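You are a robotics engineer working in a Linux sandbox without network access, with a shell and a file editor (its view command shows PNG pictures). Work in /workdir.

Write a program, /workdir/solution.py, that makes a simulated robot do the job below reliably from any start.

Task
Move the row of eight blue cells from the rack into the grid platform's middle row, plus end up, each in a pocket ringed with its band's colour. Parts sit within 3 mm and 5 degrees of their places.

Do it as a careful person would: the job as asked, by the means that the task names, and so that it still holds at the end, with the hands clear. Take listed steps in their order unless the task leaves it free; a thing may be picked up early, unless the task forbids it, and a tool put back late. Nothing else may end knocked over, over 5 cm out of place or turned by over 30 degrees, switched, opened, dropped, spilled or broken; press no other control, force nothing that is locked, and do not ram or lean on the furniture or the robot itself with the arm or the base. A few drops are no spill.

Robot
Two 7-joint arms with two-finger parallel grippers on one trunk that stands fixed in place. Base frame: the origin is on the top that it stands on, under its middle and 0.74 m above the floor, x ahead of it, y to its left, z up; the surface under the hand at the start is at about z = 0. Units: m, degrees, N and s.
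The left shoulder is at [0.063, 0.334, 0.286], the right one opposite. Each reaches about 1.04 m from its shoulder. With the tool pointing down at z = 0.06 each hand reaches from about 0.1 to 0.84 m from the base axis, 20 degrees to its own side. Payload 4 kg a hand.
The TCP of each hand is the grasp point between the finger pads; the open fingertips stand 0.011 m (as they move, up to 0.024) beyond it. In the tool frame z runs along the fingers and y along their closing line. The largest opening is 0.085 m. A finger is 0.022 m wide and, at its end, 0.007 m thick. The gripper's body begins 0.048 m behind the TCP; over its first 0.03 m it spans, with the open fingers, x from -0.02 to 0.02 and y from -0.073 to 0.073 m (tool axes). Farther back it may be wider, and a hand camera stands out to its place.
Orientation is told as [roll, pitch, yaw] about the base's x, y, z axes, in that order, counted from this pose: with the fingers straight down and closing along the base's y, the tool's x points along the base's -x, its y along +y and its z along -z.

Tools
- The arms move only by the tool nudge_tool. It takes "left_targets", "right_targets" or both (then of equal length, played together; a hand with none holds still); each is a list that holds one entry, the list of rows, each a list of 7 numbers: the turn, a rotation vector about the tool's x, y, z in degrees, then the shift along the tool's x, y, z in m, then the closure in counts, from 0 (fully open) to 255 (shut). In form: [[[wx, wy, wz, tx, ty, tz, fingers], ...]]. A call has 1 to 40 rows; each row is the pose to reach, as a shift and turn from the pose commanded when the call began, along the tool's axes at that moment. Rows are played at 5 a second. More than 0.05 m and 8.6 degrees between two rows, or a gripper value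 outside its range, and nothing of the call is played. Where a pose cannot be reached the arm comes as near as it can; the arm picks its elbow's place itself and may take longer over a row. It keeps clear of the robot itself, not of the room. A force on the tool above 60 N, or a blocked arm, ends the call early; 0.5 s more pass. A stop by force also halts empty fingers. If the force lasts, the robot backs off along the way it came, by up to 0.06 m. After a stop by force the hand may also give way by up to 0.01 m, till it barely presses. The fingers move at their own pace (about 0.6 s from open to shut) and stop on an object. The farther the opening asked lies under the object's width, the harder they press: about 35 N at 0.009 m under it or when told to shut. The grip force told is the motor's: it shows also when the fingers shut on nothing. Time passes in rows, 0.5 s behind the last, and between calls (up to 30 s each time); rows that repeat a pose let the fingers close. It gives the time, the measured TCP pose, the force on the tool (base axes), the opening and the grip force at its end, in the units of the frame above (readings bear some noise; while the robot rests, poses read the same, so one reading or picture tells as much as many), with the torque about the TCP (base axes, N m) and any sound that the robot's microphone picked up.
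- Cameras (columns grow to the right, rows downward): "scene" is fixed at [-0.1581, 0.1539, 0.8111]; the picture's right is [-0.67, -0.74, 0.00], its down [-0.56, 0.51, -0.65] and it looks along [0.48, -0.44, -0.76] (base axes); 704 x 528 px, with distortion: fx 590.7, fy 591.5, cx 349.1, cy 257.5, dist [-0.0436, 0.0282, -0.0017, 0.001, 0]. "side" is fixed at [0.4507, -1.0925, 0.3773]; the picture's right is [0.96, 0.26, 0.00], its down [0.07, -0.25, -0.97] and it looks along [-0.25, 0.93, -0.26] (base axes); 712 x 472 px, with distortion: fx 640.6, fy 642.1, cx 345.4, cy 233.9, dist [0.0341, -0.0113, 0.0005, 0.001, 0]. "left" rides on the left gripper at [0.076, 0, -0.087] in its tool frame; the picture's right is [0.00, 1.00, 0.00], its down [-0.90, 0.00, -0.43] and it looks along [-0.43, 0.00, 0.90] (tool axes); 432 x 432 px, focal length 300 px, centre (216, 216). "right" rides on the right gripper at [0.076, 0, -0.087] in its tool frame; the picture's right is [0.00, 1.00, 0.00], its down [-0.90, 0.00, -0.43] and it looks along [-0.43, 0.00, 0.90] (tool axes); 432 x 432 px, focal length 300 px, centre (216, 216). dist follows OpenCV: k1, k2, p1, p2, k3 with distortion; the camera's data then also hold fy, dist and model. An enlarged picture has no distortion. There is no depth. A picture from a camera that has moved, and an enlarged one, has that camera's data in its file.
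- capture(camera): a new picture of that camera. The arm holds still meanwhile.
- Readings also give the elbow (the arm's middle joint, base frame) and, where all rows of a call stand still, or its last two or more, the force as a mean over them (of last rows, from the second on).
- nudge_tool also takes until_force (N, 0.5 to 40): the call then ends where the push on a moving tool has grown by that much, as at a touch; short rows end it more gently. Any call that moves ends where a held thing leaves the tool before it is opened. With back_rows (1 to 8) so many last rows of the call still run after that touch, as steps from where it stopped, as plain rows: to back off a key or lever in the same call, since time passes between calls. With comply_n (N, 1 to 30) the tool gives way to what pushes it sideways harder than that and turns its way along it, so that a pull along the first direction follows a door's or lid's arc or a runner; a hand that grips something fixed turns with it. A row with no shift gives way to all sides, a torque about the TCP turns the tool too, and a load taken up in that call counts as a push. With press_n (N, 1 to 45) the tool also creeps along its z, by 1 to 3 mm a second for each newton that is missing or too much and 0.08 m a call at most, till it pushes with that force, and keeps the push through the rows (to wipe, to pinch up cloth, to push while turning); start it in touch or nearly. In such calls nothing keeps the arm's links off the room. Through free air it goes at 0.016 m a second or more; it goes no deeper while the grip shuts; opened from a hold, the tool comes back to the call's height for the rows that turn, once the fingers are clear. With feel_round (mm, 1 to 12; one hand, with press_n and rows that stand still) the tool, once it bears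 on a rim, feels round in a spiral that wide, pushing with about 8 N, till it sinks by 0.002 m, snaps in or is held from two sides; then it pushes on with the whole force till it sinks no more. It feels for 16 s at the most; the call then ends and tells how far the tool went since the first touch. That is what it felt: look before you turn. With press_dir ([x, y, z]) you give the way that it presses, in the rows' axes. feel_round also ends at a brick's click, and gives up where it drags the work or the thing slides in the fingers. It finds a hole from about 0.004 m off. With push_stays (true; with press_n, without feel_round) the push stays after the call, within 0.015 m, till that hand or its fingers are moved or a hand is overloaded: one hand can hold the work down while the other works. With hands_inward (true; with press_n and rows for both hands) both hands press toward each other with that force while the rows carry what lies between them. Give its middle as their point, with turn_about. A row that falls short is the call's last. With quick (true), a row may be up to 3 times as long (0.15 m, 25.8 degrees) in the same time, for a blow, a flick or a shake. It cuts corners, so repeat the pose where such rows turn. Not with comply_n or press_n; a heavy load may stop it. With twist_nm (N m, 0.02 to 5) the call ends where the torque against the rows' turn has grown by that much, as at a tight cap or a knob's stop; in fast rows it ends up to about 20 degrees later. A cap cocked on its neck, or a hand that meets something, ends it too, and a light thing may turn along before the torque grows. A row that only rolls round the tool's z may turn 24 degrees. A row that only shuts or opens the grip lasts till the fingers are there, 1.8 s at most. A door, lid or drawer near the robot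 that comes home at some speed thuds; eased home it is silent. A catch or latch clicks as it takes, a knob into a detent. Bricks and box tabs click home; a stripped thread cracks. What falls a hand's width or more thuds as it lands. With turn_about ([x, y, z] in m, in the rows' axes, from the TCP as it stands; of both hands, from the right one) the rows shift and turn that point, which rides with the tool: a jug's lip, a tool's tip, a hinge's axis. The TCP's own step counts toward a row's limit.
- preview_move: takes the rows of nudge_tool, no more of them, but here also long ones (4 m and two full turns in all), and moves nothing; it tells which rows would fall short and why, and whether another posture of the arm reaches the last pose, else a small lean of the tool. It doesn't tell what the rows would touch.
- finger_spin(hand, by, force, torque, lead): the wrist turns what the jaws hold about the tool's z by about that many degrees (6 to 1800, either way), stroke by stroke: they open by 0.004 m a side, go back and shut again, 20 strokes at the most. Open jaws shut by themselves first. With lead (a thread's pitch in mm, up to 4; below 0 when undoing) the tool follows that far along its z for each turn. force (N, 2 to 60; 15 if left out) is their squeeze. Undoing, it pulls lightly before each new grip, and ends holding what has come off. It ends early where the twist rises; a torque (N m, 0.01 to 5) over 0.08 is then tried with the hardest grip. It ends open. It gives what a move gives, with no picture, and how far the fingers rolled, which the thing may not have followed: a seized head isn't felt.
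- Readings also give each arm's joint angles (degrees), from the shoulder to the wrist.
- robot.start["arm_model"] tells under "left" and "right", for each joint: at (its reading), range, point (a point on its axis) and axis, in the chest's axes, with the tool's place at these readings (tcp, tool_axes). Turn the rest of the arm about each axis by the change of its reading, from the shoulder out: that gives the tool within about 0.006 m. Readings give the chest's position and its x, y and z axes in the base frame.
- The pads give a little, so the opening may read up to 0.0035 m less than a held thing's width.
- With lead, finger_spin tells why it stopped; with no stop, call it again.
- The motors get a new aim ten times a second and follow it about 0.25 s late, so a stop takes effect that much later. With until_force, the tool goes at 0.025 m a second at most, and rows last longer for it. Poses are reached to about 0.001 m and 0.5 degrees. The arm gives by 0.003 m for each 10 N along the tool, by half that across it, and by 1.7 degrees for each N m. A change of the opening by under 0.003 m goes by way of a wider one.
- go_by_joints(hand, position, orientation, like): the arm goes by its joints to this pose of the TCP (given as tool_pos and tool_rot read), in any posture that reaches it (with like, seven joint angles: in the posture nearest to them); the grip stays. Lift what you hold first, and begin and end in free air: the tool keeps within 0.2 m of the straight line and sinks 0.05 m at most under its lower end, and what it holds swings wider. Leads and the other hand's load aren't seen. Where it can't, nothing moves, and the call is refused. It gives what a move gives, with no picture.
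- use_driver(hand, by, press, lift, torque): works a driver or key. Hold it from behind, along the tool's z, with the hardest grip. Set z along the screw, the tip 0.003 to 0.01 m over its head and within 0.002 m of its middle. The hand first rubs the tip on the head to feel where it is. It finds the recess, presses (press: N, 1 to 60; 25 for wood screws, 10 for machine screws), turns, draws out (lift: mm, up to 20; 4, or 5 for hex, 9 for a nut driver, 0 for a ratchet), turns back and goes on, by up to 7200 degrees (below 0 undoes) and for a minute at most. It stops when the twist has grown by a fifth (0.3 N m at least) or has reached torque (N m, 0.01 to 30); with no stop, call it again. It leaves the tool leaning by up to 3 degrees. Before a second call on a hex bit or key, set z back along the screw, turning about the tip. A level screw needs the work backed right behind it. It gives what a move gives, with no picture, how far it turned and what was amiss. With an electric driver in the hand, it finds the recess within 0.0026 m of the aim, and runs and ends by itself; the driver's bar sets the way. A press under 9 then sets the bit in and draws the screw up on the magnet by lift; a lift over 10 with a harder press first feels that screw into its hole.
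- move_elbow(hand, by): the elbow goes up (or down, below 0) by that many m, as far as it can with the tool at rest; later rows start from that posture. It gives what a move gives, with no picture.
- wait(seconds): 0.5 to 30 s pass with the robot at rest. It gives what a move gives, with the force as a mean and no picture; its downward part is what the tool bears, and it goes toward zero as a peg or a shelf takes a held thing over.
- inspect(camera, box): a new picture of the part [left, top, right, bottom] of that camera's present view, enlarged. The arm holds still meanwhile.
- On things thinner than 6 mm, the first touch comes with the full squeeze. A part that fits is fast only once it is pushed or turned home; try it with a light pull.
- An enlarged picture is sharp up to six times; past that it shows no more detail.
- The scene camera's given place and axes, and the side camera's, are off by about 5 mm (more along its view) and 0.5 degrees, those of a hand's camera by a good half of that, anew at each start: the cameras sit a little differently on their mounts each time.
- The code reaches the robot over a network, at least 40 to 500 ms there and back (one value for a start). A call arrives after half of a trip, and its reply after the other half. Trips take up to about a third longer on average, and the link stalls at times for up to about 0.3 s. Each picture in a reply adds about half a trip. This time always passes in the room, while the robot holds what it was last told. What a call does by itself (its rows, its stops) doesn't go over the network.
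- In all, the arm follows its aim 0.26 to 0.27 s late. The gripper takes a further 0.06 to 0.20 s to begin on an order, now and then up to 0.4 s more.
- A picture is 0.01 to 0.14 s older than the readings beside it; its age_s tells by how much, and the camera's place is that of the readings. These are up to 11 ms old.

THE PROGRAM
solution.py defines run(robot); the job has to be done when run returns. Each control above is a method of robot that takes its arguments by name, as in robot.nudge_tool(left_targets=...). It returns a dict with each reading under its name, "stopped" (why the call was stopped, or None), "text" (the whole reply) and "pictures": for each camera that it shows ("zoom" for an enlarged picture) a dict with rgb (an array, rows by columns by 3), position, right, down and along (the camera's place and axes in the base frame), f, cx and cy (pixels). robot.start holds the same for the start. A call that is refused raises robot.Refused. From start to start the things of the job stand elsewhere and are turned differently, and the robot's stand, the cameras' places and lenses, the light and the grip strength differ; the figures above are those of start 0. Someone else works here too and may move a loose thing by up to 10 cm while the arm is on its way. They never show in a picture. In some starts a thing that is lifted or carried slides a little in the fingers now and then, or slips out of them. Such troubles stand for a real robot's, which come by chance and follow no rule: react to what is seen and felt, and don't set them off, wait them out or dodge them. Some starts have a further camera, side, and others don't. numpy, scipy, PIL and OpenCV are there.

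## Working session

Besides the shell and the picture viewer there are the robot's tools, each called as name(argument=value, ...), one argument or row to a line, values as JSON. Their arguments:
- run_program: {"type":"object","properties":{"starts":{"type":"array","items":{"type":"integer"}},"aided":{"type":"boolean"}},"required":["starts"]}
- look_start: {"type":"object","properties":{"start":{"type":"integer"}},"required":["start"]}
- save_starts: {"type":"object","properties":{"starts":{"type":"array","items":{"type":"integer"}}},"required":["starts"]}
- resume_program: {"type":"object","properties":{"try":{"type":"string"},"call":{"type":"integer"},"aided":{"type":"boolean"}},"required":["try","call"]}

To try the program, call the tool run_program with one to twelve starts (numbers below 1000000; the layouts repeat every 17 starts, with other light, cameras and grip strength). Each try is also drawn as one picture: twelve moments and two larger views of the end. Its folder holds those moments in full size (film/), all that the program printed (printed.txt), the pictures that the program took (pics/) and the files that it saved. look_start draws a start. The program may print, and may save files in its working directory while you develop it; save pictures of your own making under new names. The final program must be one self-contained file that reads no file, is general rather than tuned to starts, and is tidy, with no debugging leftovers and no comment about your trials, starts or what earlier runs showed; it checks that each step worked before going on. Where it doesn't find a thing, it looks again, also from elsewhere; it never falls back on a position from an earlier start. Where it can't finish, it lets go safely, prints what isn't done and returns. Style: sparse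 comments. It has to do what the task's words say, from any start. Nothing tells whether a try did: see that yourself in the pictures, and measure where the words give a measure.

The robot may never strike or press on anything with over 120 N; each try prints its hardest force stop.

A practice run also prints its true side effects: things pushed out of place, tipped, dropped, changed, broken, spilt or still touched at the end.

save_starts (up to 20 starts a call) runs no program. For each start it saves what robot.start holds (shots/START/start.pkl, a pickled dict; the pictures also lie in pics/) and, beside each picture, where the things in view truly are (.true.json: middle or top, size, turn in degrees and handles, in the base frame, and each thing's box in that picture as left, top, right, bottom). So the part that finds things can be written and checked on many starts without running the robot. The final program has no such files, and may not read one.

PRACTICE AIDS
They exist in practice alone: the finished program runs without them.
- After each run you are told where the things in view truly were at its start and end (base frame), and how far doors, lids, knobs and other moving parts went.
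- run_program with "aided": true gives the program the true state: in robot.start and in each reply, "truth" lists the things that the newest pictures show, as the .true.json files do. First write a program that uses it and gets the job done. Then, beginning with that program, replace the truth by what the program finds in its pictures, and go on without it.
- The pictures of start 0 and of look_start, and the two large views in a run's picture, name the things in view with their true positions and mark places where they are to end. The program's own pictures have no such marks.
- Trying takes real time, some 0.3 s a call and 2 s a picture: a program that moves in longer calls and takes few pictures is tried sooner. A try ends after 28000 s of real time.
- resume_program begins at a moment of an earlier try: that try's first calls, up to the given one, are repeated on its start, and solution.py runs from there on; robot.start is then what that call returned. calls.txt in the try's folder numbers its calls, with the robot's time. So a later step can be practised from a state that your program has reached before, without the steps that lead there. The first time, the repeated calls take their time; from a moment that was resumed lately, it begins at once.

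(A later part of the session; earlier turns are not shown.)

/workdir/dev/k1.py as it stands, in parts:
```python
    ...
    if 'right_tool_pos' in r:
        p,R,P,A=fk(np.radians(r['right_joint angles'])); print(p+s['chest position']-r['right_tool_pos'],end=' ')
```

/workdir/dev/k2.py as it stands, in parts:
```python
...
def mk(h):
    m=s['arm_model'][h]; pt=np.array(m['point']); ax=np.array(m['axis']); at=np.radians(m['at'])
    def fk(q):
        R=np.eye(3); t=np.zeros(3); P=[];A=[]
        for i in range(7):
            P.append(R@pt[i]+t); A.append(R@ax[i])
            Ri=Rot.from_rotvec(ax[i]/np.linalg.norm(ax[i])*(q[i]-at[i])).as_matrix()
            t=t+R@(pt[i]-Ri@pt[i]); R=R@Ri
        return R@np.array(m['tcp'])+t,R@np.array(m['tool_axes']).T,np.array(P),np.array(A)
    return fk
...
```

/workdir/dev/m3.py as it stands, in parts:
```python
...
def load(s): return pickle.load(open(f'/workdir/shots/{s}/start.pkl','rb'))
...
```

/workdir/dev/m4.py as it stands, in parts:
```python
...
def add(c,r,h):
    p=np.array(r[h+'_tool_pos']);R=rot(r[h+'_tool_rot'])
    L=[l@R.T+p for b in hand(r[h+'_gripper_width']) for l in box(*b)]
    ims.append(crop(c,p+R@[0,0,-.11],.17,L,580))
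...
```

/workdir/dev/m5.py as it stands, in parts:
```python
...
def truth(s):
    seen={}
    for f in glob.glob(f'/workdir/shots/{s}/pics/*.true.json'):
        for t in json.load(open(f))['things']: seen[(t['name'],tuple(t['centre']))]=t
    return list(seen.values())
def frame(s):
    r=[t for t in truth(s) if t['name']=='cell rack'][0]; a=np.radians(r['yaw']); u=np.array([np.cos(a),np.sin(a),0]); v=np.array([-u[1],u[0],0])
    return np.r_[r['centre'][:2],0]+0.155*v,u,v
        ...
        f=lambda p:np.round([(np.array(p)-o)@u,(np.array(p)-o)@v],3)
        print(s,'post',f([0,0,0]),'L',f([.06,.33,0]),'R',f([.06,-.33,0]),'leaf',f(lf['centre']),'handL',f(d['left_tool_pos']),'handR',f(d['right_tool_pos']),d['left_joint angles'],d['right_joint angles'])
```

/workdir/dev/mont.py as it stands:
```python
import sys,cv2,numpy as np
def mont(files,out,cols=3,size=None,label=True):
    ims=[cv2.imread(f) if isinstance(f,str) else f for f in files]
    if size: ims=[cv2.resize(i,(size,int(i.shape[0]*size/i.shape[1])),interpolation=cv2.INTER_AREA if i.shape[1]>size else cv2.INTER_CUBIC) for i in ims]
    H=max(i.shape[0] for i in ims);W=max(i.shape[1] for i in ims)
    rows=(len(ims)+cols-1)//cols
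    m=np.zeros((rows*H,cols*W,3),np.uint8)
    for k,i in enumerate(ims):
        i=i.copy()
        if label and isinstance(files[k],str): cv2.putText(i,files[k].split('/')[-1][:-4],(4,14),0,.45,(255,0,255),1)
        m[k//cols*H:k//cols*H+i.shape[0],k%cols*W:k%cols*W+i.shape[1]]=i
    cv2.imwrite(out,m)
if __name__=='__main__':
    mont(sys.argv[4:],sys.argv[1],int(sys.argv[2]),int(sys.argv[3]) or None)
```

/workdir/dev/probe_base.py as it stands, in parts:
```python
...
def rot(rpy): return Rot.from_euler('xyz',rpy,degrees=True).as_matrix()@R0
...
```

```bash
cd /workdir/dev; cat > k3.py <<'E'
from geo import *
from probe_base import rot
np.set_printoptions(precision=2,suppress=True,linewidth=160)
s,L=pickle.load(open('/workdir/runs/004_start2/log.pkl','rb'))
r0=L[26][2]
def go(x,show=False):
    p=np.array(r0['right_tool_pos'])+x[:3]; R=Rot.from_rotvec(x[3:]).as_matrix()@rot(r0['right_tool_rot']); out=[]
    for i,(n,k,r) in enumerate(L[27:64]):
        if n=='nudge_tool':
            row=k['right_targets'][0][-1]; d=R@row[3:6]; p=p+d; R=R@Rot.from_rotvec(row[:3],degrees=True).as_matrix()
            e=np.r_[(np.array(r['right_tool_pos'])-p)*1e3,Rot.from_matrix(rot(r['right_tool_rot'])@R.T).as_rotvec(degrees=True)]
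            out.append(e*[1,1,1,5,5,5])
            if show: print(i+28,'move',d*1e3,'err',e)
    return np.concatenate(out)
x=least_squares(go,np.zeros(6),x_scale=1e-3).x; go(x,True)
E
python3 k3.py
```

```text
30 move [  99.41 -280.52    1.26] err [-0.8   0.99 -0.32  0.06  0.17  0.09]
33 move [ 1.2  -1.5   0.21] err [ 0.11  0.39  0.47  0.06 -0.03 -0.01]
36 move [0. 0. 0.] err [ 0.01  0.49  0.27  0.06 -0.03 -0.01]
38 move [0. 0. 0.] err [ 0.01  0.49  0.27  0.06 -0.03 -0.01]
40 move [0. 0. 0.] err [ 0.01  0.49  0.27  0.06 -0.03 -0.01]
42 move [0. 0. 0.] err [ 0.01  0.49  0.17  0.06 -0.03 -0.01]
44 move [0. 0. 0.] err [ 0.01  0.39  0.17  0.06 -0.03 -0.11]
46 move [0. 0. 0.] err [ 0.01  0.39  0.07  0.06 -0.03 -0.11]
48 move [0. 0. 0.] err [ 0.01  0.39  0.07  0.06 -0.03 -0.11]
50 move [-72.89  24.39 -80.39] err [ 1.7  -0.49 -0.14 -0.04 -0.03  0.19]
52 move [-1.6   1.11  0.2 ] err [ 1.59 -0.1  -0.24 -0.04 -0.03 -0.01]
53 move [  0.07  -0.35 -64.9 ] err [-0.27 -0.35 -0.64 -0.04  0.07 -0.21]
55 move [0. 0. 0.] err [ 0.03 -0.15 -0.24 -0.04 -0.03 -0.21]
58 move [  1.66  -0.08 115.  ] err [-1.24 -2.17 -0.64 -0.04 -0.03  0.19]
61 move [-179.95  249.71    0.68] err [-0.18  0.12  0.58  0.06  0.17 -0.01]
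62 move [ -1.69  -2.97 -71.5 ] err [-0.4  -1.01 -0.02 -0.04  0.07 -0.11]
63 move [-0.   1.2  0.6] err [-0.59 -0.41 -0.12 -0.14 -0.03 -0.21]
```

```bash
cd /workdir; df -h . | tail -1; mkdir -p src; cat > src/a_base.py <<'E'
"""Puts the eight banded cells, plus end up, into the pockets of the grid platform ringed with their colours.

The platform, rack and cells are found by fitting their shapes to the pictures. Each grasp is planned against
that model and checked from close by, and each cell is measured in the fingers against its ring before it goes in.
"""
from dataclasses import dataclass
from functools import lru_cache

import cv2
import numpy as np
from scipy.ndimage import gaussian_filter1d
from scipy.optimize import least_squares
from scipy.spatial.transform import Rotation

COLOURS = ("red", "yellow", "green", "white")  # in the order of the leaflet's steps
CELL_R, CELL_L = 0.016, 0.070
DISC_R, BAND = 0.0146, (0.0155, 0.0295)  # coloured plus face; the band's edges from the cell's middle
PITCH, RING_R = 0.044, 0.0214
FLOOR_Z, GRID_Z, RACK_Z = 0.012, 0.0322, 0.040
WRIST, UPPER_ARM, FOREARM = 0.3095, 0.4208, 0.3143
FULL_OPEN = 0.085
UP = np.array([0.0, 0.0, 1.0])


def unit(v):
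    return v / np.maximum(np.linalg.norm(v, axis=-1, keepdims=True), 1e-9)


def turn(vector):
    return Rotation.from_rotvec(vector).as_matrix()


def turn_of(matrix):
    return Rotation.from_matrix(matrix).as_rotvec()


def turn_between(a, b):
    """The shortest rotation vector that takes direction a to direction b."""
    axis = np.cross(a, b)
    return unit(axis) * np.arctan2(np.linalg.norm(axis), a @ b)


def angle(a, b):
    return np.degrees(np.arccos(np.clip((a * b).sum(-1), -1, 1)))


def heading(yaw):
    return np.stack([np.cos(yaw), np.sin(yaw), np.zeros_like(yaw)], -1)


def square_to(axis):
    """Two directions square to the axis; the first is level."""
    first = unit(np.cross(UP + [1e-4, 0, 0], axis))
    return first, np.cross(axis, first)


def downward(yaw):
    """The tool pointing straight down, with its camera towards yaw."""
    return turn(UP * yaw) @ np.diag([1.0, -1.0, -1.0])


@dataclass(eq=False)
class Pose:
    p: np.ndarray
    R: np.ndarray

    def to_base(self, points):
        return points @ self.R.T + self.p

    def to_local(self, points):
        return (points - self.p) @ self.R

    def shifted(self, by):
        return Pose(self.p + by, self.R)


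@dataclass(eq=False)
class Cell:
    centre: np.ndarray
    axis: np.ndarray  # towards the plus end
    colour: str

    @property
    def foot(self):
        return self.centre - self.axis * CELL_L / 2

    @property
    def half_height(self):
        return CELL_L / 2 * abs(self.axis[2]) + CELL_R * np.hypot(*self.axis[:2])

    def to_base(self, pose):
        return Cell(pose.to_base(self.centre), pose.R @ self.axis, self.colour)

    def to_local(self, pose):
        return Cell(pose.to_local(self.centre), self.axis @ pose.R, self.colour)


def level_pose(x, y, yaw):
    return Pose(np.array([x, y, 0.0]), turn(UP * yaw))


def row_places(z):
    """The middles of a row of eight holes, in the frame of the platform or the rack."""
    return np.array([[(i - 3.5) * PITCH, 0.0, z] for i in range(8)])


def fingertip(opening):
    """How far the fingertips stand beyond the TCP; they swing on a link."""
    return np.sqrt(0.0575 ** 2 - (opening / 2 - 0.0057) ** 2) - 0.033


def finger_boxes(opening):
    """Boxes round both fingers, as (low, high) corners in the tool frame."""
    tip, pad = fingertip(opening), opening / 2
    one = [((-0.011, pad, tip - 0.012), (0.011, pad + 0.008, tip)),
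           ((-0.011, pad, tip - 0.038), (0.011, pad + 0.014, tip - 0.012)),
           ((-0.014, pad, tip - 0.060), (0.014, pad + 0.033, tip - 0.038)),
           ((-0.020, pad + 0.004, -0.048), (0.020, min(pad + 0.042, 0.073), tip - 0.048))]
    return one + [((lo[0], -hi[1], lo[2]), (hi[0], -lo[1], hi[2])) for lo, hi in one]


PALM = ((-0.020, -0.073, -0.090), (0.020, 0.073, -0.048))
HAND_BOXES = (((-0.038, -0.040, -0.142), (0.038, 0.040, -0.080)),
              ((0.040, -0.014, -0.125), (0.100, 0.014, -0.081)),
              ((0.030, -0.047, -0.165), (0.078, 0.047, -0.142)),
              ((-0.060, -0.020, -0.125), (-0.038, 0.020, -0.083)))


def corners(box):
    lo, hi = box
    return np.array([[x, y, z] for x in (lo[0], hi[0]) for y in (lo[1], hi[1]) for z in (lo[2], hi[2])])
E
cat > src/b_arm.py <<'E'


# ---------------------------------------------------------------- the arms

def straight(start, goal, step=0.035):
    """Poses along a line, without the first."""
    spin = turn_of(goal.R @ start.R.T)
    count = int(np.ceil(max(np.linalg.norm(goal.p - start.p) / step, np.degrees(np.linalg.norm(spin)) / 7.5, 1e-6)))
    return [Pose(start.p + (goal.p - start.p) * t, turn(spin * t) @ start.R) for t in np.arange(1, count + 1) / count]


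class Arm:
    def __init__(self, robot, side):
        self.robot, self.side = robot, side
        model, chest = robot.start["arm_model"][side], np.array(robot.start["chest position"])
        self.zero, self.limits = np.radians(model["at"]), np.array(model["range"])
        self.points, self.axes = np.array(model["point"]) + chest, unit(np.array(model["axis"]))
        self.home = Pose(np.array(model["tcp"]) + chest, np.array(model["tool_axes"]).T)
        self.shoulder = np.array([*self.points[0, :2], self.points[1, 2]])
        self.spin_sign = -np.sign(self.axes[6] @ self.home.R[:, 2])
        self.reading = robot.start
        self.opening = FULL_OPEN

    @property
    def pose(self):
        rpy = Rotation.from_euler("xyz", self.reading[self.side + "_tool_rot"], degrees=True)
        return Pose(np.array(self.reading[self.side + "_tool_pos"]), rpy.as_matrix() @ np.diag([-1.0, 1.0, -1.0]))

    @property
    def joints(self):
        return np.array(self.reading[self.side + "_joint angles"])

    @property
    def width(self):
        return self.reading[self.side + "_gripper_width"]

    def forward(self, joints):
        """The tool's pose and each joint's point and axis."""
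        pose, points, axes = Pose(np.zeros(3), np.eye(3)), [], []
        steps = turn(self.axes * (np.radians(joints) - self.zero)[:, None])
        for point, axis, step in zip(self.points, self.axes, steps):
            points.append(pose.to_base(point))
            axes.append(pose.R @ axis)
            pose = Pose(pose.to_base(point - step @ point), pose.R @ step)
        return Pose(pose.to_base(self.home.p), pose.R @ self.home.R), np.array(points), np.array(axes)

    def follow(self, poses, joints):
        """The joint angles that the arm passes through, as it moves its joints the least."""
        passed = []
        for goal in poses:
            for _ in range(2):
                pose, points, axes = self.forward(joints)
                jacobian = np.vstack([np.cross(axes, pose.p - points).T, axes.T])
                error = np.r_[goal.p - pose.p, turn_of(goal.R @ pose.R.T)]
                step = jacobian.T @ np.linalg.solve(jacobian @ jacobian.T + 1e-5 * np.eye(6), error)
                joints = joints + np.degrees(step)
            passed.append(joints)
        return np.array(passed)

    def slack(self, p, R):
        """Degrees to spare before a limit or a straight wrist, with the elbow up. Takes stacks of poses."""
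        along = R[..., 2]
        reach = p - WRIST * along - self.shoulder
        length, out = np.linalg.norm(reach, axis=-1, keepdims=True), unit(reach)
        cosine = (length[..., 0] ** 2 - UPPER_ARM ** 2 - FOREARM ** 2) / (2 * UPPER_ARM * FOREARM)
        bend = np.degrees(np.arccos(np.clip(cosine, -1, 1)))
        ahead = (length ** 2 + UPPER_ARM ** 2 - FOREARM ** 2) / (2 * length)
        rise = np.sqrt(np.maximum(UPPER_ARM ** 2 - ahead ** 2, 0))
        forearm = unit(reach - ahead * out - rise * unit(UP - out * out[..., 2:]))
        wrist = angle(forearm, along)
        outer = unit(forearm - along * (forearm * along).sum(-1, keepdims=True))
        twist = angle(np.cross(outer, along), unit(np.cross(out, -UP)))
        return np.min([2 * (142 - bend), bend - 20, wrist - 12, 112 - wrist, 100 - twist,
                       (150 - angle(outer, R[..., 0])) / 2], axis=0)

    def polar(self, pose):
        """The wrist's bearing and distance from the shoulder, the TCP's height, and the tool's lean and spin."""
        reach = pose.p - WRIST * pose.R[:, 2] - self.shoulder
        bearing = np.arctan2(reach[1], reach[0])
        local = turn(-UP * bearing) @ pose.R
        lean = turn_between(-UP, local[:, 2])
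        flat = turn(-lean) @ local
        return np.array([bearing, np.hypot(*reach[:2]), pose.p[2], *lean[:2], np.arctan2(flat[1, 0], flat[0, 0])])

    def from_polar(self, values):
        bearing, radius, z, lean_x, lean_y, spin = values
        R = turn(UP * bearing) @ turn([lean_x, lean_y, 0]) @ downward(spin)
        p = self.shoulder + radius * heading(bearing) + WRIST * R[:, 2]
        return Pose(np.array([p[0], p[1], z]), R)

    def swing(self, start, goal, last_joint):
        """Poses on an arc round the shoulder, spinning the way that keeps the last joint off its stop."""
        a, b = self.polar(start), self.polar(goal)
        a[5] += 2 * np.pi * np.round((self.spin_sign * np.radians(last_joint) - a[5]) / (2 * np.pi))
        fine = [self.from_polar(a + (b - a) * t) for t in np.linspace(0, 1, 9)]
        count = int(np.ceil(8 * max(max(np.linalg.norm(u.p - v.p) / 0.04,
                                        np.degrees(np.linalg.norm(turn_of(u.R @ v.R.T))) / 8)
                                    for u, v in zip(fine, fine[1:])) + 1e-6))
        return [self.from_polar(a + (b - a) * t) for t in np.arange(1, count + 1) / count]

    def rows(self, poses):
        here, closure = self.pose, round(255 * (1 - self.opening / FULL_OPEN))
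        rows = [[*np.degrees(turn_of(here.R.T @ pose.R)).tolist(), *here.to_local(pose.p).tolist(), closure]
                for pose in poses]
        return {self.side + "_targets": [rows]}

    def play(self, poses, **options):
        """Moves through the poses. False if the move was stopped or fell short."""
        while poses:
            here = self.pose
            poses = straight(here, poses[0]) + poses[1:]
            turned = [np.linalg.norm(turn_of(here.R.T @ pose.R)) > 3.0 for pose in poses[:40]]
            count = turned.index(True) if any(turned) else len(turned)
            self.reading = self.robot.nudge_tool(**self.rows(poses[:count]), **options)
            if self.reading["stopped"] or np.linalg.norm(self.pose.p - poses[count - 1].p) > 0.008:
                return False
            poses = poses[count:]
        return True

    def settle(self, goal, within=0.0005, tries=3):
        for _ in range(tries):
            here = self.pose
            if np.linalg.norm(here.p - goal.p) < within and np.linalg.norm(turn_of(goal.R @ here.R.T)) < 0.01:
                break
            if not self.play([goal, goal]):
                return False
        return True

    def grip(self, opening):
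        self.opening = opening
        return self.play([self.pose])

    def elbow_swivel(self):
        """Degrees by which the elbow has swung out of the upright plane through shoulder and wrist."""
        points = self.forward(self.joints)[1]
        out, elbow = unit(points[5] - self.shoulder), points[3] - self.shoulder
        return angle(unit(elbow - out * (elbow @ out)), unit(UP - out * out[2]))

    def go_elbow_up(self, goal):
        bearing, *_, spin = self.polar(goal)
        like = [np.degrees(bearing) * self.axes[0, 2], 20, 0, 90, 0, 70, np.degrees(spin) * self.spin_sign]
        rpy = Rotation.from_matrix(goal.R @ np.diag([-1.0, 1.0, -1.0])).as_euler("xyz", degrees=True)
        try:
            self.reading = self.robot.go_by_joints(hand=self.side, position=goal.p.tolist(),
                                                   orientation=rpy.tolist(), like=[float(v) for v in like])
        except self.robot.Refused:
            return False
        return not self.reading["stopped"]
E
cat > src/c_view.py <<'E'


# ---------------------------------------------------------------- pictures

class View:
    """A picture with its camera. mount is that camera's correction (shift and turn), shared by its pictures."""

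    def __init__(self, picture, mount, arm=None):
        self.rgb, self.mount = np.asarray(picture["rgb"], np.float32), mount
        axes = np.array([picture["right"], picture["down"], picture["along"]], float).T
        self.given = Pose(np.array(picture["position"], float), turn(turn_of(axes)))
        self.focal = np.array([picture["f"], picture.get("fy", picture["f"])])
        self.centre = np.array([picture["cx"], picture["cy"]]) - 0.5
        self.dist = np.array(picture.get("dist", np.zeros(5)), float)
        self.free = np.ones(self.rgb.shape[:2], np.float32)
        self.tool = arm.pose if arm else None
        if arm:
            for box in finger_boxes(arm.width) + [((-0.02, -0.073, -0.07), (0.02, 0.073, -0.055))]:
                hull = cv2.convexHull(np.int32(np.round(self.project(self.tool.to_base(corners(box))))))
                cv2.fillConvexPoly(self.free, hull, 0.0)

    @property
    def pose(self):
        return Pose(self.given.to_base(self.mount[:3]), self.given.R @ turn(self.mount[3:]))

    def project(self, points):
        local = self.pose.to_local(points)
        xy = local[..., :2] / np.maximum(local[..., 2:], 1e-3)
        if self.dist.any():
            k1, k2, p1, p2, k3 = self.dist
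            xy = np.clip(xy, -1.5, 1.5)
            x, y, r = xy[..., 0], xy[..., 1], (xy ** 2).sum(-1)
            gain = 1 + r * (k1 + r * (k2 + r * k3))
            xy = np.stack([x * gain + 2 * p1 * x * y + p2 * (r + 2 * x * x),
                           y * gain + p1 * (r + 2 * y * y) + 2 * p2 * x * y], -1)
        return np.clip(xy * self.focal + self.centre, -5000, 5000)

    def at_height(self, pixels, z):
        pose, xy = self.pose, (pixels - self.centre) / self.focal
        rays = np.concatenate([xy, np.ones_like(xy[..., :1])], -1) @ pose.R.T
        return pose.p + rays * ((z - pose.p[2]) / np.minimum(rays[..., 2], -1e-3))[..., None]

    def pixels_per_metre(self, point):
        return self.focal[0] / np.maximum(self.pose.to_local(point)[..., 2], 0.02)


def sample(image, pixels):
    """The image at a two-dimensional array of pixel places; zero outside it."""
    return cv2.remap(image, np.asarray(pixels, np.float32), None, cv2.INTER_LINEAR)


def ramp(value, low, high):
    return np.clip((value - low) / (high - low), 0, 1)


def find_edges(view, image, points, beyond, reach, least):
    """Looks from each model point towards the one beyond it for where the image falls most steeply.

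    Returns which were found, their pixels, and the directions searched.
    """
    pixels = view.project(points)
    normals = unit(view.project(beyond) - pixels)
    steps = np.arange(-reach - 1, reach + 1.01, 0.5)
    line = pixels[:, None] + steps[None, :, None] * normals[:, None]
    fall = -gaussian_filter1d(sample(image, line), 1.5, axis=1, order=1, mode="nearest") * 2
    best = (fall * (1 - 0.5 * (steps / (reach + 1)) ** 2))[:, 1:-1].argmax(1) + 1
    before, peak, after = (fall[np.arange(len(best)), best + k] for k in (-1, 0, 1))
    offset = steps[best] + np.clip(0.25 * (before - after) / np.minimum(before - 2 * peak + after, -1e-6), -0.5, 0.5)
    found = (peak > least) & (np.abs(offset) < reach) & (sample(view.free, line).min(1) > 0.5)
    return found, (pixels + offset[:, None] * normals)[found], normals[found]


# ---------------------------------------------------------------- the platform and the rack

MAP_STEP = 0.002


def plan_view(view, z, middle, half):
    """The picture as seen from straight above, true to scale at height z, and where it is valid."""
    offsets = np.arange(-half, half + 1e-9, MAP_STEP)
    x, y = np.meshgrid(middle[0] + offsets, middle[1] + offsets)
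    pixels = view.project(np.stack([x, y, np.full_like(x, z)], -1))
    return sample(view.rgb, pixels), sample(view.free, pixels) > 0.99


def circle_mean(image, inner, outer):
    size = int(outer / MAP_STEP) + 1
    radius = np.hypot(*np.mgrid[-size:size + 1, -size:size + 1]) * MAP_STEP
    kernel = ramp(radius, inner - 0.001, inner + 0.001) * ramp(-radius, -outer - 0.001, -outer + 0.001)
    return cv2.filter2D(image, -1, np.float32(kernel / kernel.sum()))


def ring_marks(rgb):
    """High where a thin bright ring lies on a dark ground."""
    value = np.log(rgb.max(2) + 15)
    line = np.minimum(value - cv2.morphologyEx(value, cv2.MORPH_OPEN, np.ones((5, 5))), 0.6)
    return circle_mean(line, 0.0185, 0.021) - circle_mean(line, 0.025, 0.032)


def hole_marks(rgb):
    """High where a round hole lies in a pale ground."""
    value = rgb.min(2)
    pale = value / (cv2.dilate(value, np.ones((25, 25))) + 10)
    rim, hole = circle_mean(pale, 0.0195, 0.022), circle_mean(pale, -1, 0.015)
    return np.minimum(rim - hole, 0.3) * ramp(rim, 0.55, 0.8)


def find_row(views, marks, z, middle, half, allowed=None):
    """The level pose of the best row of eight marks, and their mean strength."""
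    total = seen = 0
    for view in views:
        rgb, valid = plan_view(view, z, middle, half)
        valid = circle_mean(np.float32(valid), -1, 0.03) > 0.98
        total, seen = total + marks(rgb) * valid, seen + valid
    strength = np.float32(total / np.maximum(seen, 1))
    size, best = strength.shape[0], (-np.inf, None)
    padded = np.pad(strength, 80)
    offsets = np.arange(size) * MAP_STEP - half
    if allowed:
        places = np.stack([*np.meshgrid(middle[0] + offsets, middle[1] + offsets), np.zeros((size, size))], -1)
    barred = 0 if allowed is None else np.float32(~allowed(places))
    for yaw in np.radians(np.arange(0, 180, 1.0)):
        shifts = np.int32(np.round(row_places(0)[:, :1] * heading(yaw)[:2] / MAP_STEP)) + 80
        score = sum(padded[j:j + size, i:i + size] for i, j in shifts) / 8 - barred
        j, i = np.unravel_index(score.argmax(), score.shape)
        if score[j, i] > best[0]:
            best = score[j, i], level_pose(middle[0] + offsets[i], middle[1] + offsets[j], yaw)
    return best[1], best[0]
E
cat > dev/build.py <<'E'
import glob,sys
def core(): return ''.join(open(f).read() for f in sorted(glob.glob('/workdir/src/*.py')))
def load():
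    import types
    m=types.ModuleType('sol'); sys.modules['sol']=m; src=core(); open('/workdir/dev/_core.py','w').write(src)
    exec(compile(src,'/workdir/dev/_core.py','exec'),m.__dict__); return m
if __name__=='__main__':
    open('/workdir/solution.py','w').write(core()+''.join('\n\n'+open(f).read() for f in sys.argv[1:]))
E
cat > dev/t_row.py <<'E'
import build,time,sys; S=build.load()
from m5 import *
import os
for s in sorted(map(int,os.listdir('/workdir/shots'))):
    d=load(s); o,u,v=frame(s); t=time.time()
    V=[S.View(d['pictures']['scene'],np.zeros(6))]
    g,sc=S.find_row(V,S.ring_marks,S.GRID_Z,(0.4,0),0.5)
    def allowed(P):
        l=g.to_local(P); return (np.abs(l[...,1])>0.09)
    r,sr=S.find_row(V,S.hole_marks,S.RACK_Z,g.p,0.4,allowed)
    print(s,'grid err',np.round((g.p-o)[:2]*1e3),round(float(min(S.angle(g.R[:,0],u),S.angle(g.R[:,0],-u))),1),round(float(sc),2),'rack',np.round((r.p-o+.155*v)[:2]*1e3),round(float(min(S.angle(r.R[:,0],u),S.angle(r.R[:,0],-u))),1),round(float(sr),2),round(time.time()-t,1))
E
cd dev; python3 t_row.py
```

```text
/dev/vda        252G  1.5G   80G   2% /
0 grid err [  2. -19.] 0.0 0.28 rack [  0. -19.] 0.0 0.3 0.9
1 grid err [ 18. -16.] 0.0 0.34 rack [ 12. -15.] 0.0 0.3 0.8
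2 grid err [14. -8.] 0.0 0.36 rack [ 16. -11.] 0.0 0.3 0.8
3 grid err [-15.  -0.] 2.0 0.29 rack [-13.   6.] 2.0 0.3 0.8
4 grid err [ 8. -0.] 0.0 0.34 rack [4. 0.] 0.0 0.3 0.8
5 grid err [0. 1.] 0.0 0.35 rack [-4.  1.] 1.0 0.3 0.8
6 grid err [-4. 30.] 0.0 0.35 rack [-4. 21.] 0.0 0.3 0.7
7 grid err [-12.   0.] 0.0 0.37 rack [-10.  -1.] 0.0 0.3 0.7
8 grid err [6. 6.] 0.0 0.39 rack [ 6. -1.] 0.0 0.3 0.7
9 grid err [-4.  1.] 0.0 0.36 rack [-46.  -2.] 2.0 0.25 0.7
10 grid err [-8. -8.] 0.0 0.37 rack [-4. -7.] 0.0 0.3 0.8
11 grid err [ -2. -11.] 0.0 0.39 rack [ 0. -8.] 0.0 0.3 0.8
12 grid err [-6. -2.] 0.0 0.35 rack [-4. -3.] 0.0 0.3 0.8
13 grid err [-2.  1.] 1.0 0.37 rack [-2. -3.] 2.0 0.27 0.8
14 grid err [ 6. -6.] 0.0 0.37 rack [6. 0.] 1.0 0.3 0.7
15 grid err [-4.  7.] 0.0 0.33 rack [-4.  2.] 0.0 0.3 0.7
16 grid err [16. 13.] 0.0 0.3 rack [16.  6.] 0.0 0.3 0.8
```

save_starts(
  starts=[100,101,102,103,104,105,106,107,108,109,110,111,112,113,114,115,116,117,118,119],
)

```text
shots/100: start.pkl, pics/000_scene.true.json, pics/000_right.true.json, pics/000_left.true.json, pics/000_side.true.json
shots/101: start.pkl, pics/000_scene.true.json, pics/000_right.true.json, pics/000_left.true.json, pics/000_side.true.json
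shots/102: start.pkl, pics/000_scene.true.json, pics/000_right.true.json, pics/000_left.true.json, pics/000_side.true.json
shots/103: start.pkl, pics/000_scene.true.json, pics/000_right.true.json, pics/000_left.true.json, pics/000_side.true.json
shots/104: start.pkl, pics/000_scene.true.json, pics/000_right.true.json, pics/000_left.true.json, pics/000_side.true.json
shots/105: start.pkl, pics/000_scene.true.json, pics/000_right.true.json, pics/000_left.true.json, pics/000_side.true.json
shots/106: start.pkl, pics/000_scene.true.json, pics/000_right.true.json, pics/000_left.true.json, pics/000_side.true.json
shots/107: start.pkl, pics/000_scene.true.json, pics/000_right.true.json, pics/000_left.true.json, pics/000_side.true.json
shots/108: start.pkl, pics/000_scene.true.json, pics/000_right.true.json, pics/000_left.true.json, pics/000_side.true.json
shots/109: start.pkl, pics/000_scene.true.json, pics/000_right.true.json, pics/000_left.true.json, pics/000_side.true.json
shots/110: start.pkl, pics/000_scene.true.json, pics/000_right.true.json, pics/000_left.true.json, pics/000_side.true.json
shots/111: start.pkl, pics/000_scene.true.json, pics/000_right.true.json, pics/000_left.true.json, pics/000_side.true.json
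shots/112: start.pkl, pics/000_scene.true.json, pics/000_right.true.json, pics/000_left.true.json, pics/000_side.true.json
shots/113: start.pkl, pics/000_scene.true.json, pics/000_right.true.json, pics/000_left.true.json, pics/000_side.true.json
shots/114: start.pkl, pics/000_scene.true.json, pics/000_right.true.json, pics/000_left.true.json, pics/000_side.true.json
shots/115: start.pkl, pics/000_scene.true.json, pics/000_right.true.json, pics/000_left.true.json, pics/000_side.true.json
shots/116: start.pkl, pics/000_scene.true.json, pics/000_right.true.json, pics/000_left.true.json, pics/000_side.true.json
shots/117: start.pkl, pics/000_scene.true.json, pics/000_right.true.json, pics/000_left.true.json, pics/000_side.true.json
shots/118: start.pkl, pics/000_scene.true.json, pics/000_right.true.json, pics/000_left.true.json, pics/000_side.true.json
shots/119: start.pkl, pics/000_scene.true.json, pics/000_right.true.json, pics/000_left.true.json, pics/000_side.true.json
```

```bash
cd /workdir/dev; python3 t_row.py | tail -20; python3 - <<'E'
from m5 import *
for s in (100,101,102,103):
    print(s,s%17,load(s)['right_tool_pos'],load(s%17)['right_tool_pos'],list(load(s)['pictures']))
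    for q in (s,s%17): print('  ',sorted([(t['name'][:3],*t['centre'][:2],t['tilt']) for t in truth(q)]))
print([ (s,len(load(s)['pictures'])) for s in range(100,120)])
E
```

```text
12 grid err [-6. -2.] 0.0 0.35 rack [-4. -3.] 0.0 0.3 0.8
13 grid err [-2.  1.] 1.0 0.37 rack [-2. -3.] 2.0 0.27 0.8
14 grid err [ 6. -6.] 0.0 0.37 rack [6. 0.] 1.0 0.3 0.8
15 grid err [-4.  7.] 0.0 0.33 rack [-4.  2.] 0.0 0.3 0.8
16 grid err [16. 13.] 0.0 0.3 rack [16.  6.] 0.0 0.3 0.8
100 grid err [ 2. -1.] 0.0 0.4 rack [-2. -4.] 0.0 0.3 0.9
101 grid err [-10.  -3.] 0.0 0.32 rack [-12.  -8.] 0.0 0.3 0.8
102 grid err [12.  5.] 0.0 0.35 rack [ 40. -29.] 2.0 0.21 0.8
103 grid err [-6.  1.] 0.0 0.3 rack [-10.  -2.] 0.0 0.3 0.8
104 grid err [ 4. -6.] 0.0 0.39 rack [  6. -13.] 0.0 0.3 0.8
105 grid err [ -9. -26.] 2.0 0.14 rack [ -9. -20.] 0.0 0.3 0.8
106 grid err [-4.  8.] 0.0 0.38 rack [-8.  6.] 0.0 0.3 0.9
107 grid err [ -8. -17.] 0.0 0.27 rack [ -8. -13.] 0.0 0.29 0.8
108 grid err [-10.   8.] 0.0 0.37 rack [-10.   3.] 0.0 0.3 0.8
109 grid err [ 2. -4.] 0.0 0.39 rack [ 4. -1.] 0.0 0.3 0.8
110 grid err [ 6. -5.] 0.0 0.41 rack [  6. -10.] 0.0 0.3 0.7
111 grid err [ 0. 11.] 0.0 0.3 rack [-2. 10.] 0.0 0.28 0.8
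112 grid err [-16. -10.] 0.0 0.33 rack [-14.  -9.] 0.0 0.3 0.7
113 grid err [-2. -5.] 0.0 0.36 rack [-4. -8.] 0.0 0.3 0.7
114 grid err [ 4. -2.] 0.0 0.32 rack [ 6. -3.] 0.0 0.3 0.8
100 15 [0.369, -0.2743, 0.3411] [0.4496, -0.4372, 0.3244] ['scene', 'right', 'left', 'side']
   [('cel', 0.3, -0.13, 0), ('gre', 0.161, -0.062, 0), ('gre', 0.269, -0.207, 0), ('lea', 0.427, 0.228, 0), ('red', 0.361, -0.204, 0), ('red', 0.46, -0.205, 0), ('red', 0.7, 0.28, 0), ('whi', 0.037, -0.075, 90), ('whi', 0.417, -0.08, 33), ('yel', 0.293, -0.058, 0), ('yel', 0.53, -0.189, 0)]
   [('cel', 0.3, -0.13, 0), ('gre', 0.161, -0.062, 0), ('gre', 0.269, -0.207, 0), ('gre', 0.74, 0.365, 0), ('lea', 0.427, 0.228, 0), ('red', 0.361, -0.204, 0), ('red', 0.46, -0.205, 0), ('red', 0.7, 0.28, 0), ('whi', 0.037, -0.075, 90), ('whi', 0.417, -0.08, 33), ('whi', 0.825, 0.365, 0), ('yel', 0.293, -0.058, 0), ('yel', 0.53, -0.189, 0), ('yel', 0.785, 0.28, 0)]
101 16 [0.3724, 0.0529, 0.3202] [0.3736, 0.0449, 0.2885] ['scene', 'right', 'left', 'side']
   [('cel', 0.35, 0.18, 0), ('gre', 0.384, 0.271, 0), ('gre', 0.537, 0.259, 0), ('lea', 0.403, -0.232, 0), ('red', 0.155, 0.243, 0), ('red', 0.292, 0.109, 0), ('whi', 0.215, 0.251, 0), ('whi', 0.473, 0.256, 0), ('yel', 0.2, 0.114, 0), ('yel', 0.318, 0.243, 0)]
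   [('cel', 0.35, 0.18, 0), ('gre', 0.384, 0.271, 0), ('gre', 0.537, 0.259, 0), ('lea', 0.403, -0.232, 0), ('red', 0.155, 0.243, 0), ('red', 0.292, 0.109, 0), ('whi', 0.215, 0.251, 0), ('whi', 0.473, 0.256, 0), ('yel', 0.2, 0.114, 0), ('yel', 0.318, 0.243, 0)]
102 0 [0.4587, -0.5705, 0.3186] [0.4609, -0.5609, 0.2571] ['scene', 'right', 'left', 'side']
   [('cel', 0.262, -0.233, 0), ('gre', 0.031, -0.098, 90), ('gre', 0.216, -0.087, 0), ('lea', 0.558, 0.054, 0), ('red', 0.211, -0.288, 0), ('red', 0.33, -0.206, 0), ('whi', 0.081, -0.185, 0), ('whi', 0.16, -0.226, 0), ('yel', 0.257, -0.38, 90), ('yel', 0.346, -0.425, 0)]
   [('cel', 0.262, -0.233, 0), ('gre', 0.031, -0.098, 90), ('gre', 0.216, -0.087, 0), ('lea', 0.558, 0.054, 0), ('red', 0.211, -0.288, 0), ('red', 0.33, -0.206, 0), ('red', 0.834, -0.226, 0), ('whi', 0.081, -0.185, 0), ('whi', 0.16, -0.226, 0), ('yel', 0.257, -0.38, 90), ('yel', 0.346, -0.425, 0)]
103 1 [0.3761, -0.014, 0.3488] [0.3762, -0.0095, 0.3171] ['scene', 'right', 'left', 'side']
   [('cel', 0.3, 0.13, 0), ('gre', 0.348, 0.08, 31), ('gre', 0.43, 0.081, 29), ('lea', 0.415, -0.3, 0), ('red', 0.265, 0.224, 0), ('red', 0.538, 0.173, 0), ('whi', 0.078, 0.196, 0), ('whi', 0.184, 0.217, 0), ('yel', 0.259, 0.063, 0), ('yel', 0.344, 0.184, 0)]
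   [('cel', 0.3, 0.131, 0), ('gre', 0.348, 0.08, 31), ('gre', 0.43, 0.081, 29), ('lea', 0.415, -0.3, 0), ('red', 0.265, 0.224, 0), ('red', 0.538, 0.173, 0), ('whi', 0.078, 0.196, 0), ('whi', 0.184, 0.217, 0), ('yel', 0.259, 0.063, 0), ('yel', 0.344, 0.184, 0)]
[(100, 4), (101, 4), (102, 4), (103, 4), (104, 4), (105, 4), (106, 4), (107, 4), (108, 4), (109, 4), (110, 4), (111, 4), (112, 4), (113, 4), (114, 4), (115, 4), (116, 4), (117, 4), (118, 4), (119, 4)]Traceback (most recent call last):
  File "/workdir/dev/t_row.py", line 5, in <module>
    d=load(s); o,u,v=frame(s); t=time.time()
                     ~~~~~^^^
  File "/workdir/dev/m5.py", line 9, in frame
    r=[t for t in truth(s) if t['name']=='cell rack'][0]; a=np.radians(r['yaw']); u=np.array([np.cos(a),np.sin(a),0]); v=np.array([-u[1],u[0],0])
      ~~~~~~~~~~~~~~~~~~~~~~~~~~~~~~~~~~~~~~~~~~~~~~~^^^
IndexError: list index out of range
```

```bash
cd /workdir; python3 dev/mont.py view/a.png 3 560 shots/115/pics/000_scene.png shots/105/pics/000_scene.png shots/102/pics/000_scene.png shots/115/pics/000_side.png shots/105/pics/000_side.png shots/102/pics/000_side.png; sed -i "s/for t in truth(s) if t\['name'\]=='cell rack'/for t in truth(s%17) if t['name']=='cell rack'/" dev/m5.py; cd dev; python3 t_row.py | tail -5; python3 - <<'E'
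from m5 import *
for s in range(100,120):
    o,u,v=frame(s); d=load(s); f=lambda p:np.round([(np.array(p)-o)@u,(np.array(p)-o)@v,p[2]],2)
    print(s,f(d['left_tool_pos']),f(d['right_tool_pos']),np.int32(d['left_joint angles']),np.int32(d['right_joint angles']))
E
```

```text
115 grid err [ 2. -3.] 0.0 0.39 rack [ 0. -1.] 0.0 0.27 0.9
116 grid err [16. -0.] 0.0 0.3 rack [10.  0.] 0.0 0.3 0.9
117 grid err [ 6. 13.] 0.0 0.33 rack [6. 8.] 0.0 0.3 0.8
118 grid err [-10.  -3.] 0.0 0.35 rack [-8. -2.] 0.0 0.3 0.9
119 grid err [-8. -7.] 0.0 0.3 rack [-8. -5.] 2.0 0.3 0.8
100 [0.24 0.01 0.32] [ 0.07 -0.3   0.34] [ 23  37 -17  51  10  92 142] [117 -30  71 101  29  89 131]
101 [-0.02 -0.48  0.33] [-0.02 -0.03  0.32] [   0    6   34   95   -4   78 -145] [ 52  25   3  71  -1  83 130]
102 [-0.01  0.14  0.36] [ 0.38 -0.25  0.32] [ 23  34 -37  54  20  95 126] [  -7   23   36   78  -14   82 -136]
103 [-0.16 -0.42  0.29] [-0.08 -0.01  0.35] [  15   15   33   94   -8   72 -160] [ 45  18   0  76   0  85 135]
104 [ 0.08 -0.02  0.26] [ 0.25 -0.5   0.25] [ 32  23 -19  86   8  71 126] [  11   35   50   78  -27   78 -141]
105 [-0.33 -0.17  0.27] [0.12 0.12 0.34] [  -2   26   38   82  -16   76 -138] [ 49  22   1  72   0  84 132]
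106 [-0.3  -0.27  0.27] [0.16 0.07 0.34] [ -16   26   28   80  -12   76 -135] [ 49  23   1  71   0  85 131]
107 [-0.42 -0.32  0.26] [0.07 0.08 0.31] [ -26   28   22   80  -10   74 -130] [ 47  22   0  78   0  79 132]
108 [0.19 0.01 0.3 ] [ 0.07 -0.48  0.34] [ 29  42 -15  46  10  92 139] [   0   13   35   87   -8   81 -145]
109 [-0.11 -0.39  0.34] [0.02 0.01 0.27] [  28   29   67   77  -26   90 -144] [ 45  23  -2  84   1  72 131]
110 [ 0.02 -0.03  0.35] [ 0.08 -0.59  0.25] [ 50  25   0  66   0  88 129] [ -28   24   14   86   -6   70 -136]
111 [0.24 0.02 0.35] [ 0.12 -0.37  0.29] [ 21  37 -21  48  12  96 142] [117 -42  78 102  41  88 135]
112 [-0.05 -0.4   0.27] [0.03 0.07 0.34] [  12   16   34   97   -9   69 -155] [ 34  16 -10  81   3  82 134]
113 [-0.11 -0.55  0.34] [-0.08 -0.04  0.26] [  -3   12   32   87   -6   81 -143] [ 46  23   0  84   0  71 132]
114 [-0.08 -0.59  0.25] [-0.1  -0.06  0.28] [ -26   24   16   86   -7   69 -135] [ 46  37   0  58   0  84 133]
115 [0.05 0.2  0.33] [ 0.39 -0.3   0.25] [ 33  42  -7  40   4  97 142] [ -25   24   17   85   -7   70 -136]
116 [-0.29 -0.32  0.28] [0.15 0.06 0.28] [ -29   23   14   83   -5   73 -135] [ 50  26   0  78   0  75 130]
117 [0.24 0.04 0.3 ] [ 0.23 -0.53  0.27] [ 17  35 -24  60  13  86 142] [   7   31   47   78  -23   79 -140]
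118 [-0.06 -0.56  0.32] [-0.03  0.02  0.27] [ -18   17   24   84   -7   80 -137] [ 45  22  -1  85   0  71 133]
119 [-0.05  0.06  0.35] [ 0.27 -0.23  0.29] [ 56  24  10  67  -4  88 133] [  11   11   43   99   -8   72 -145]
```

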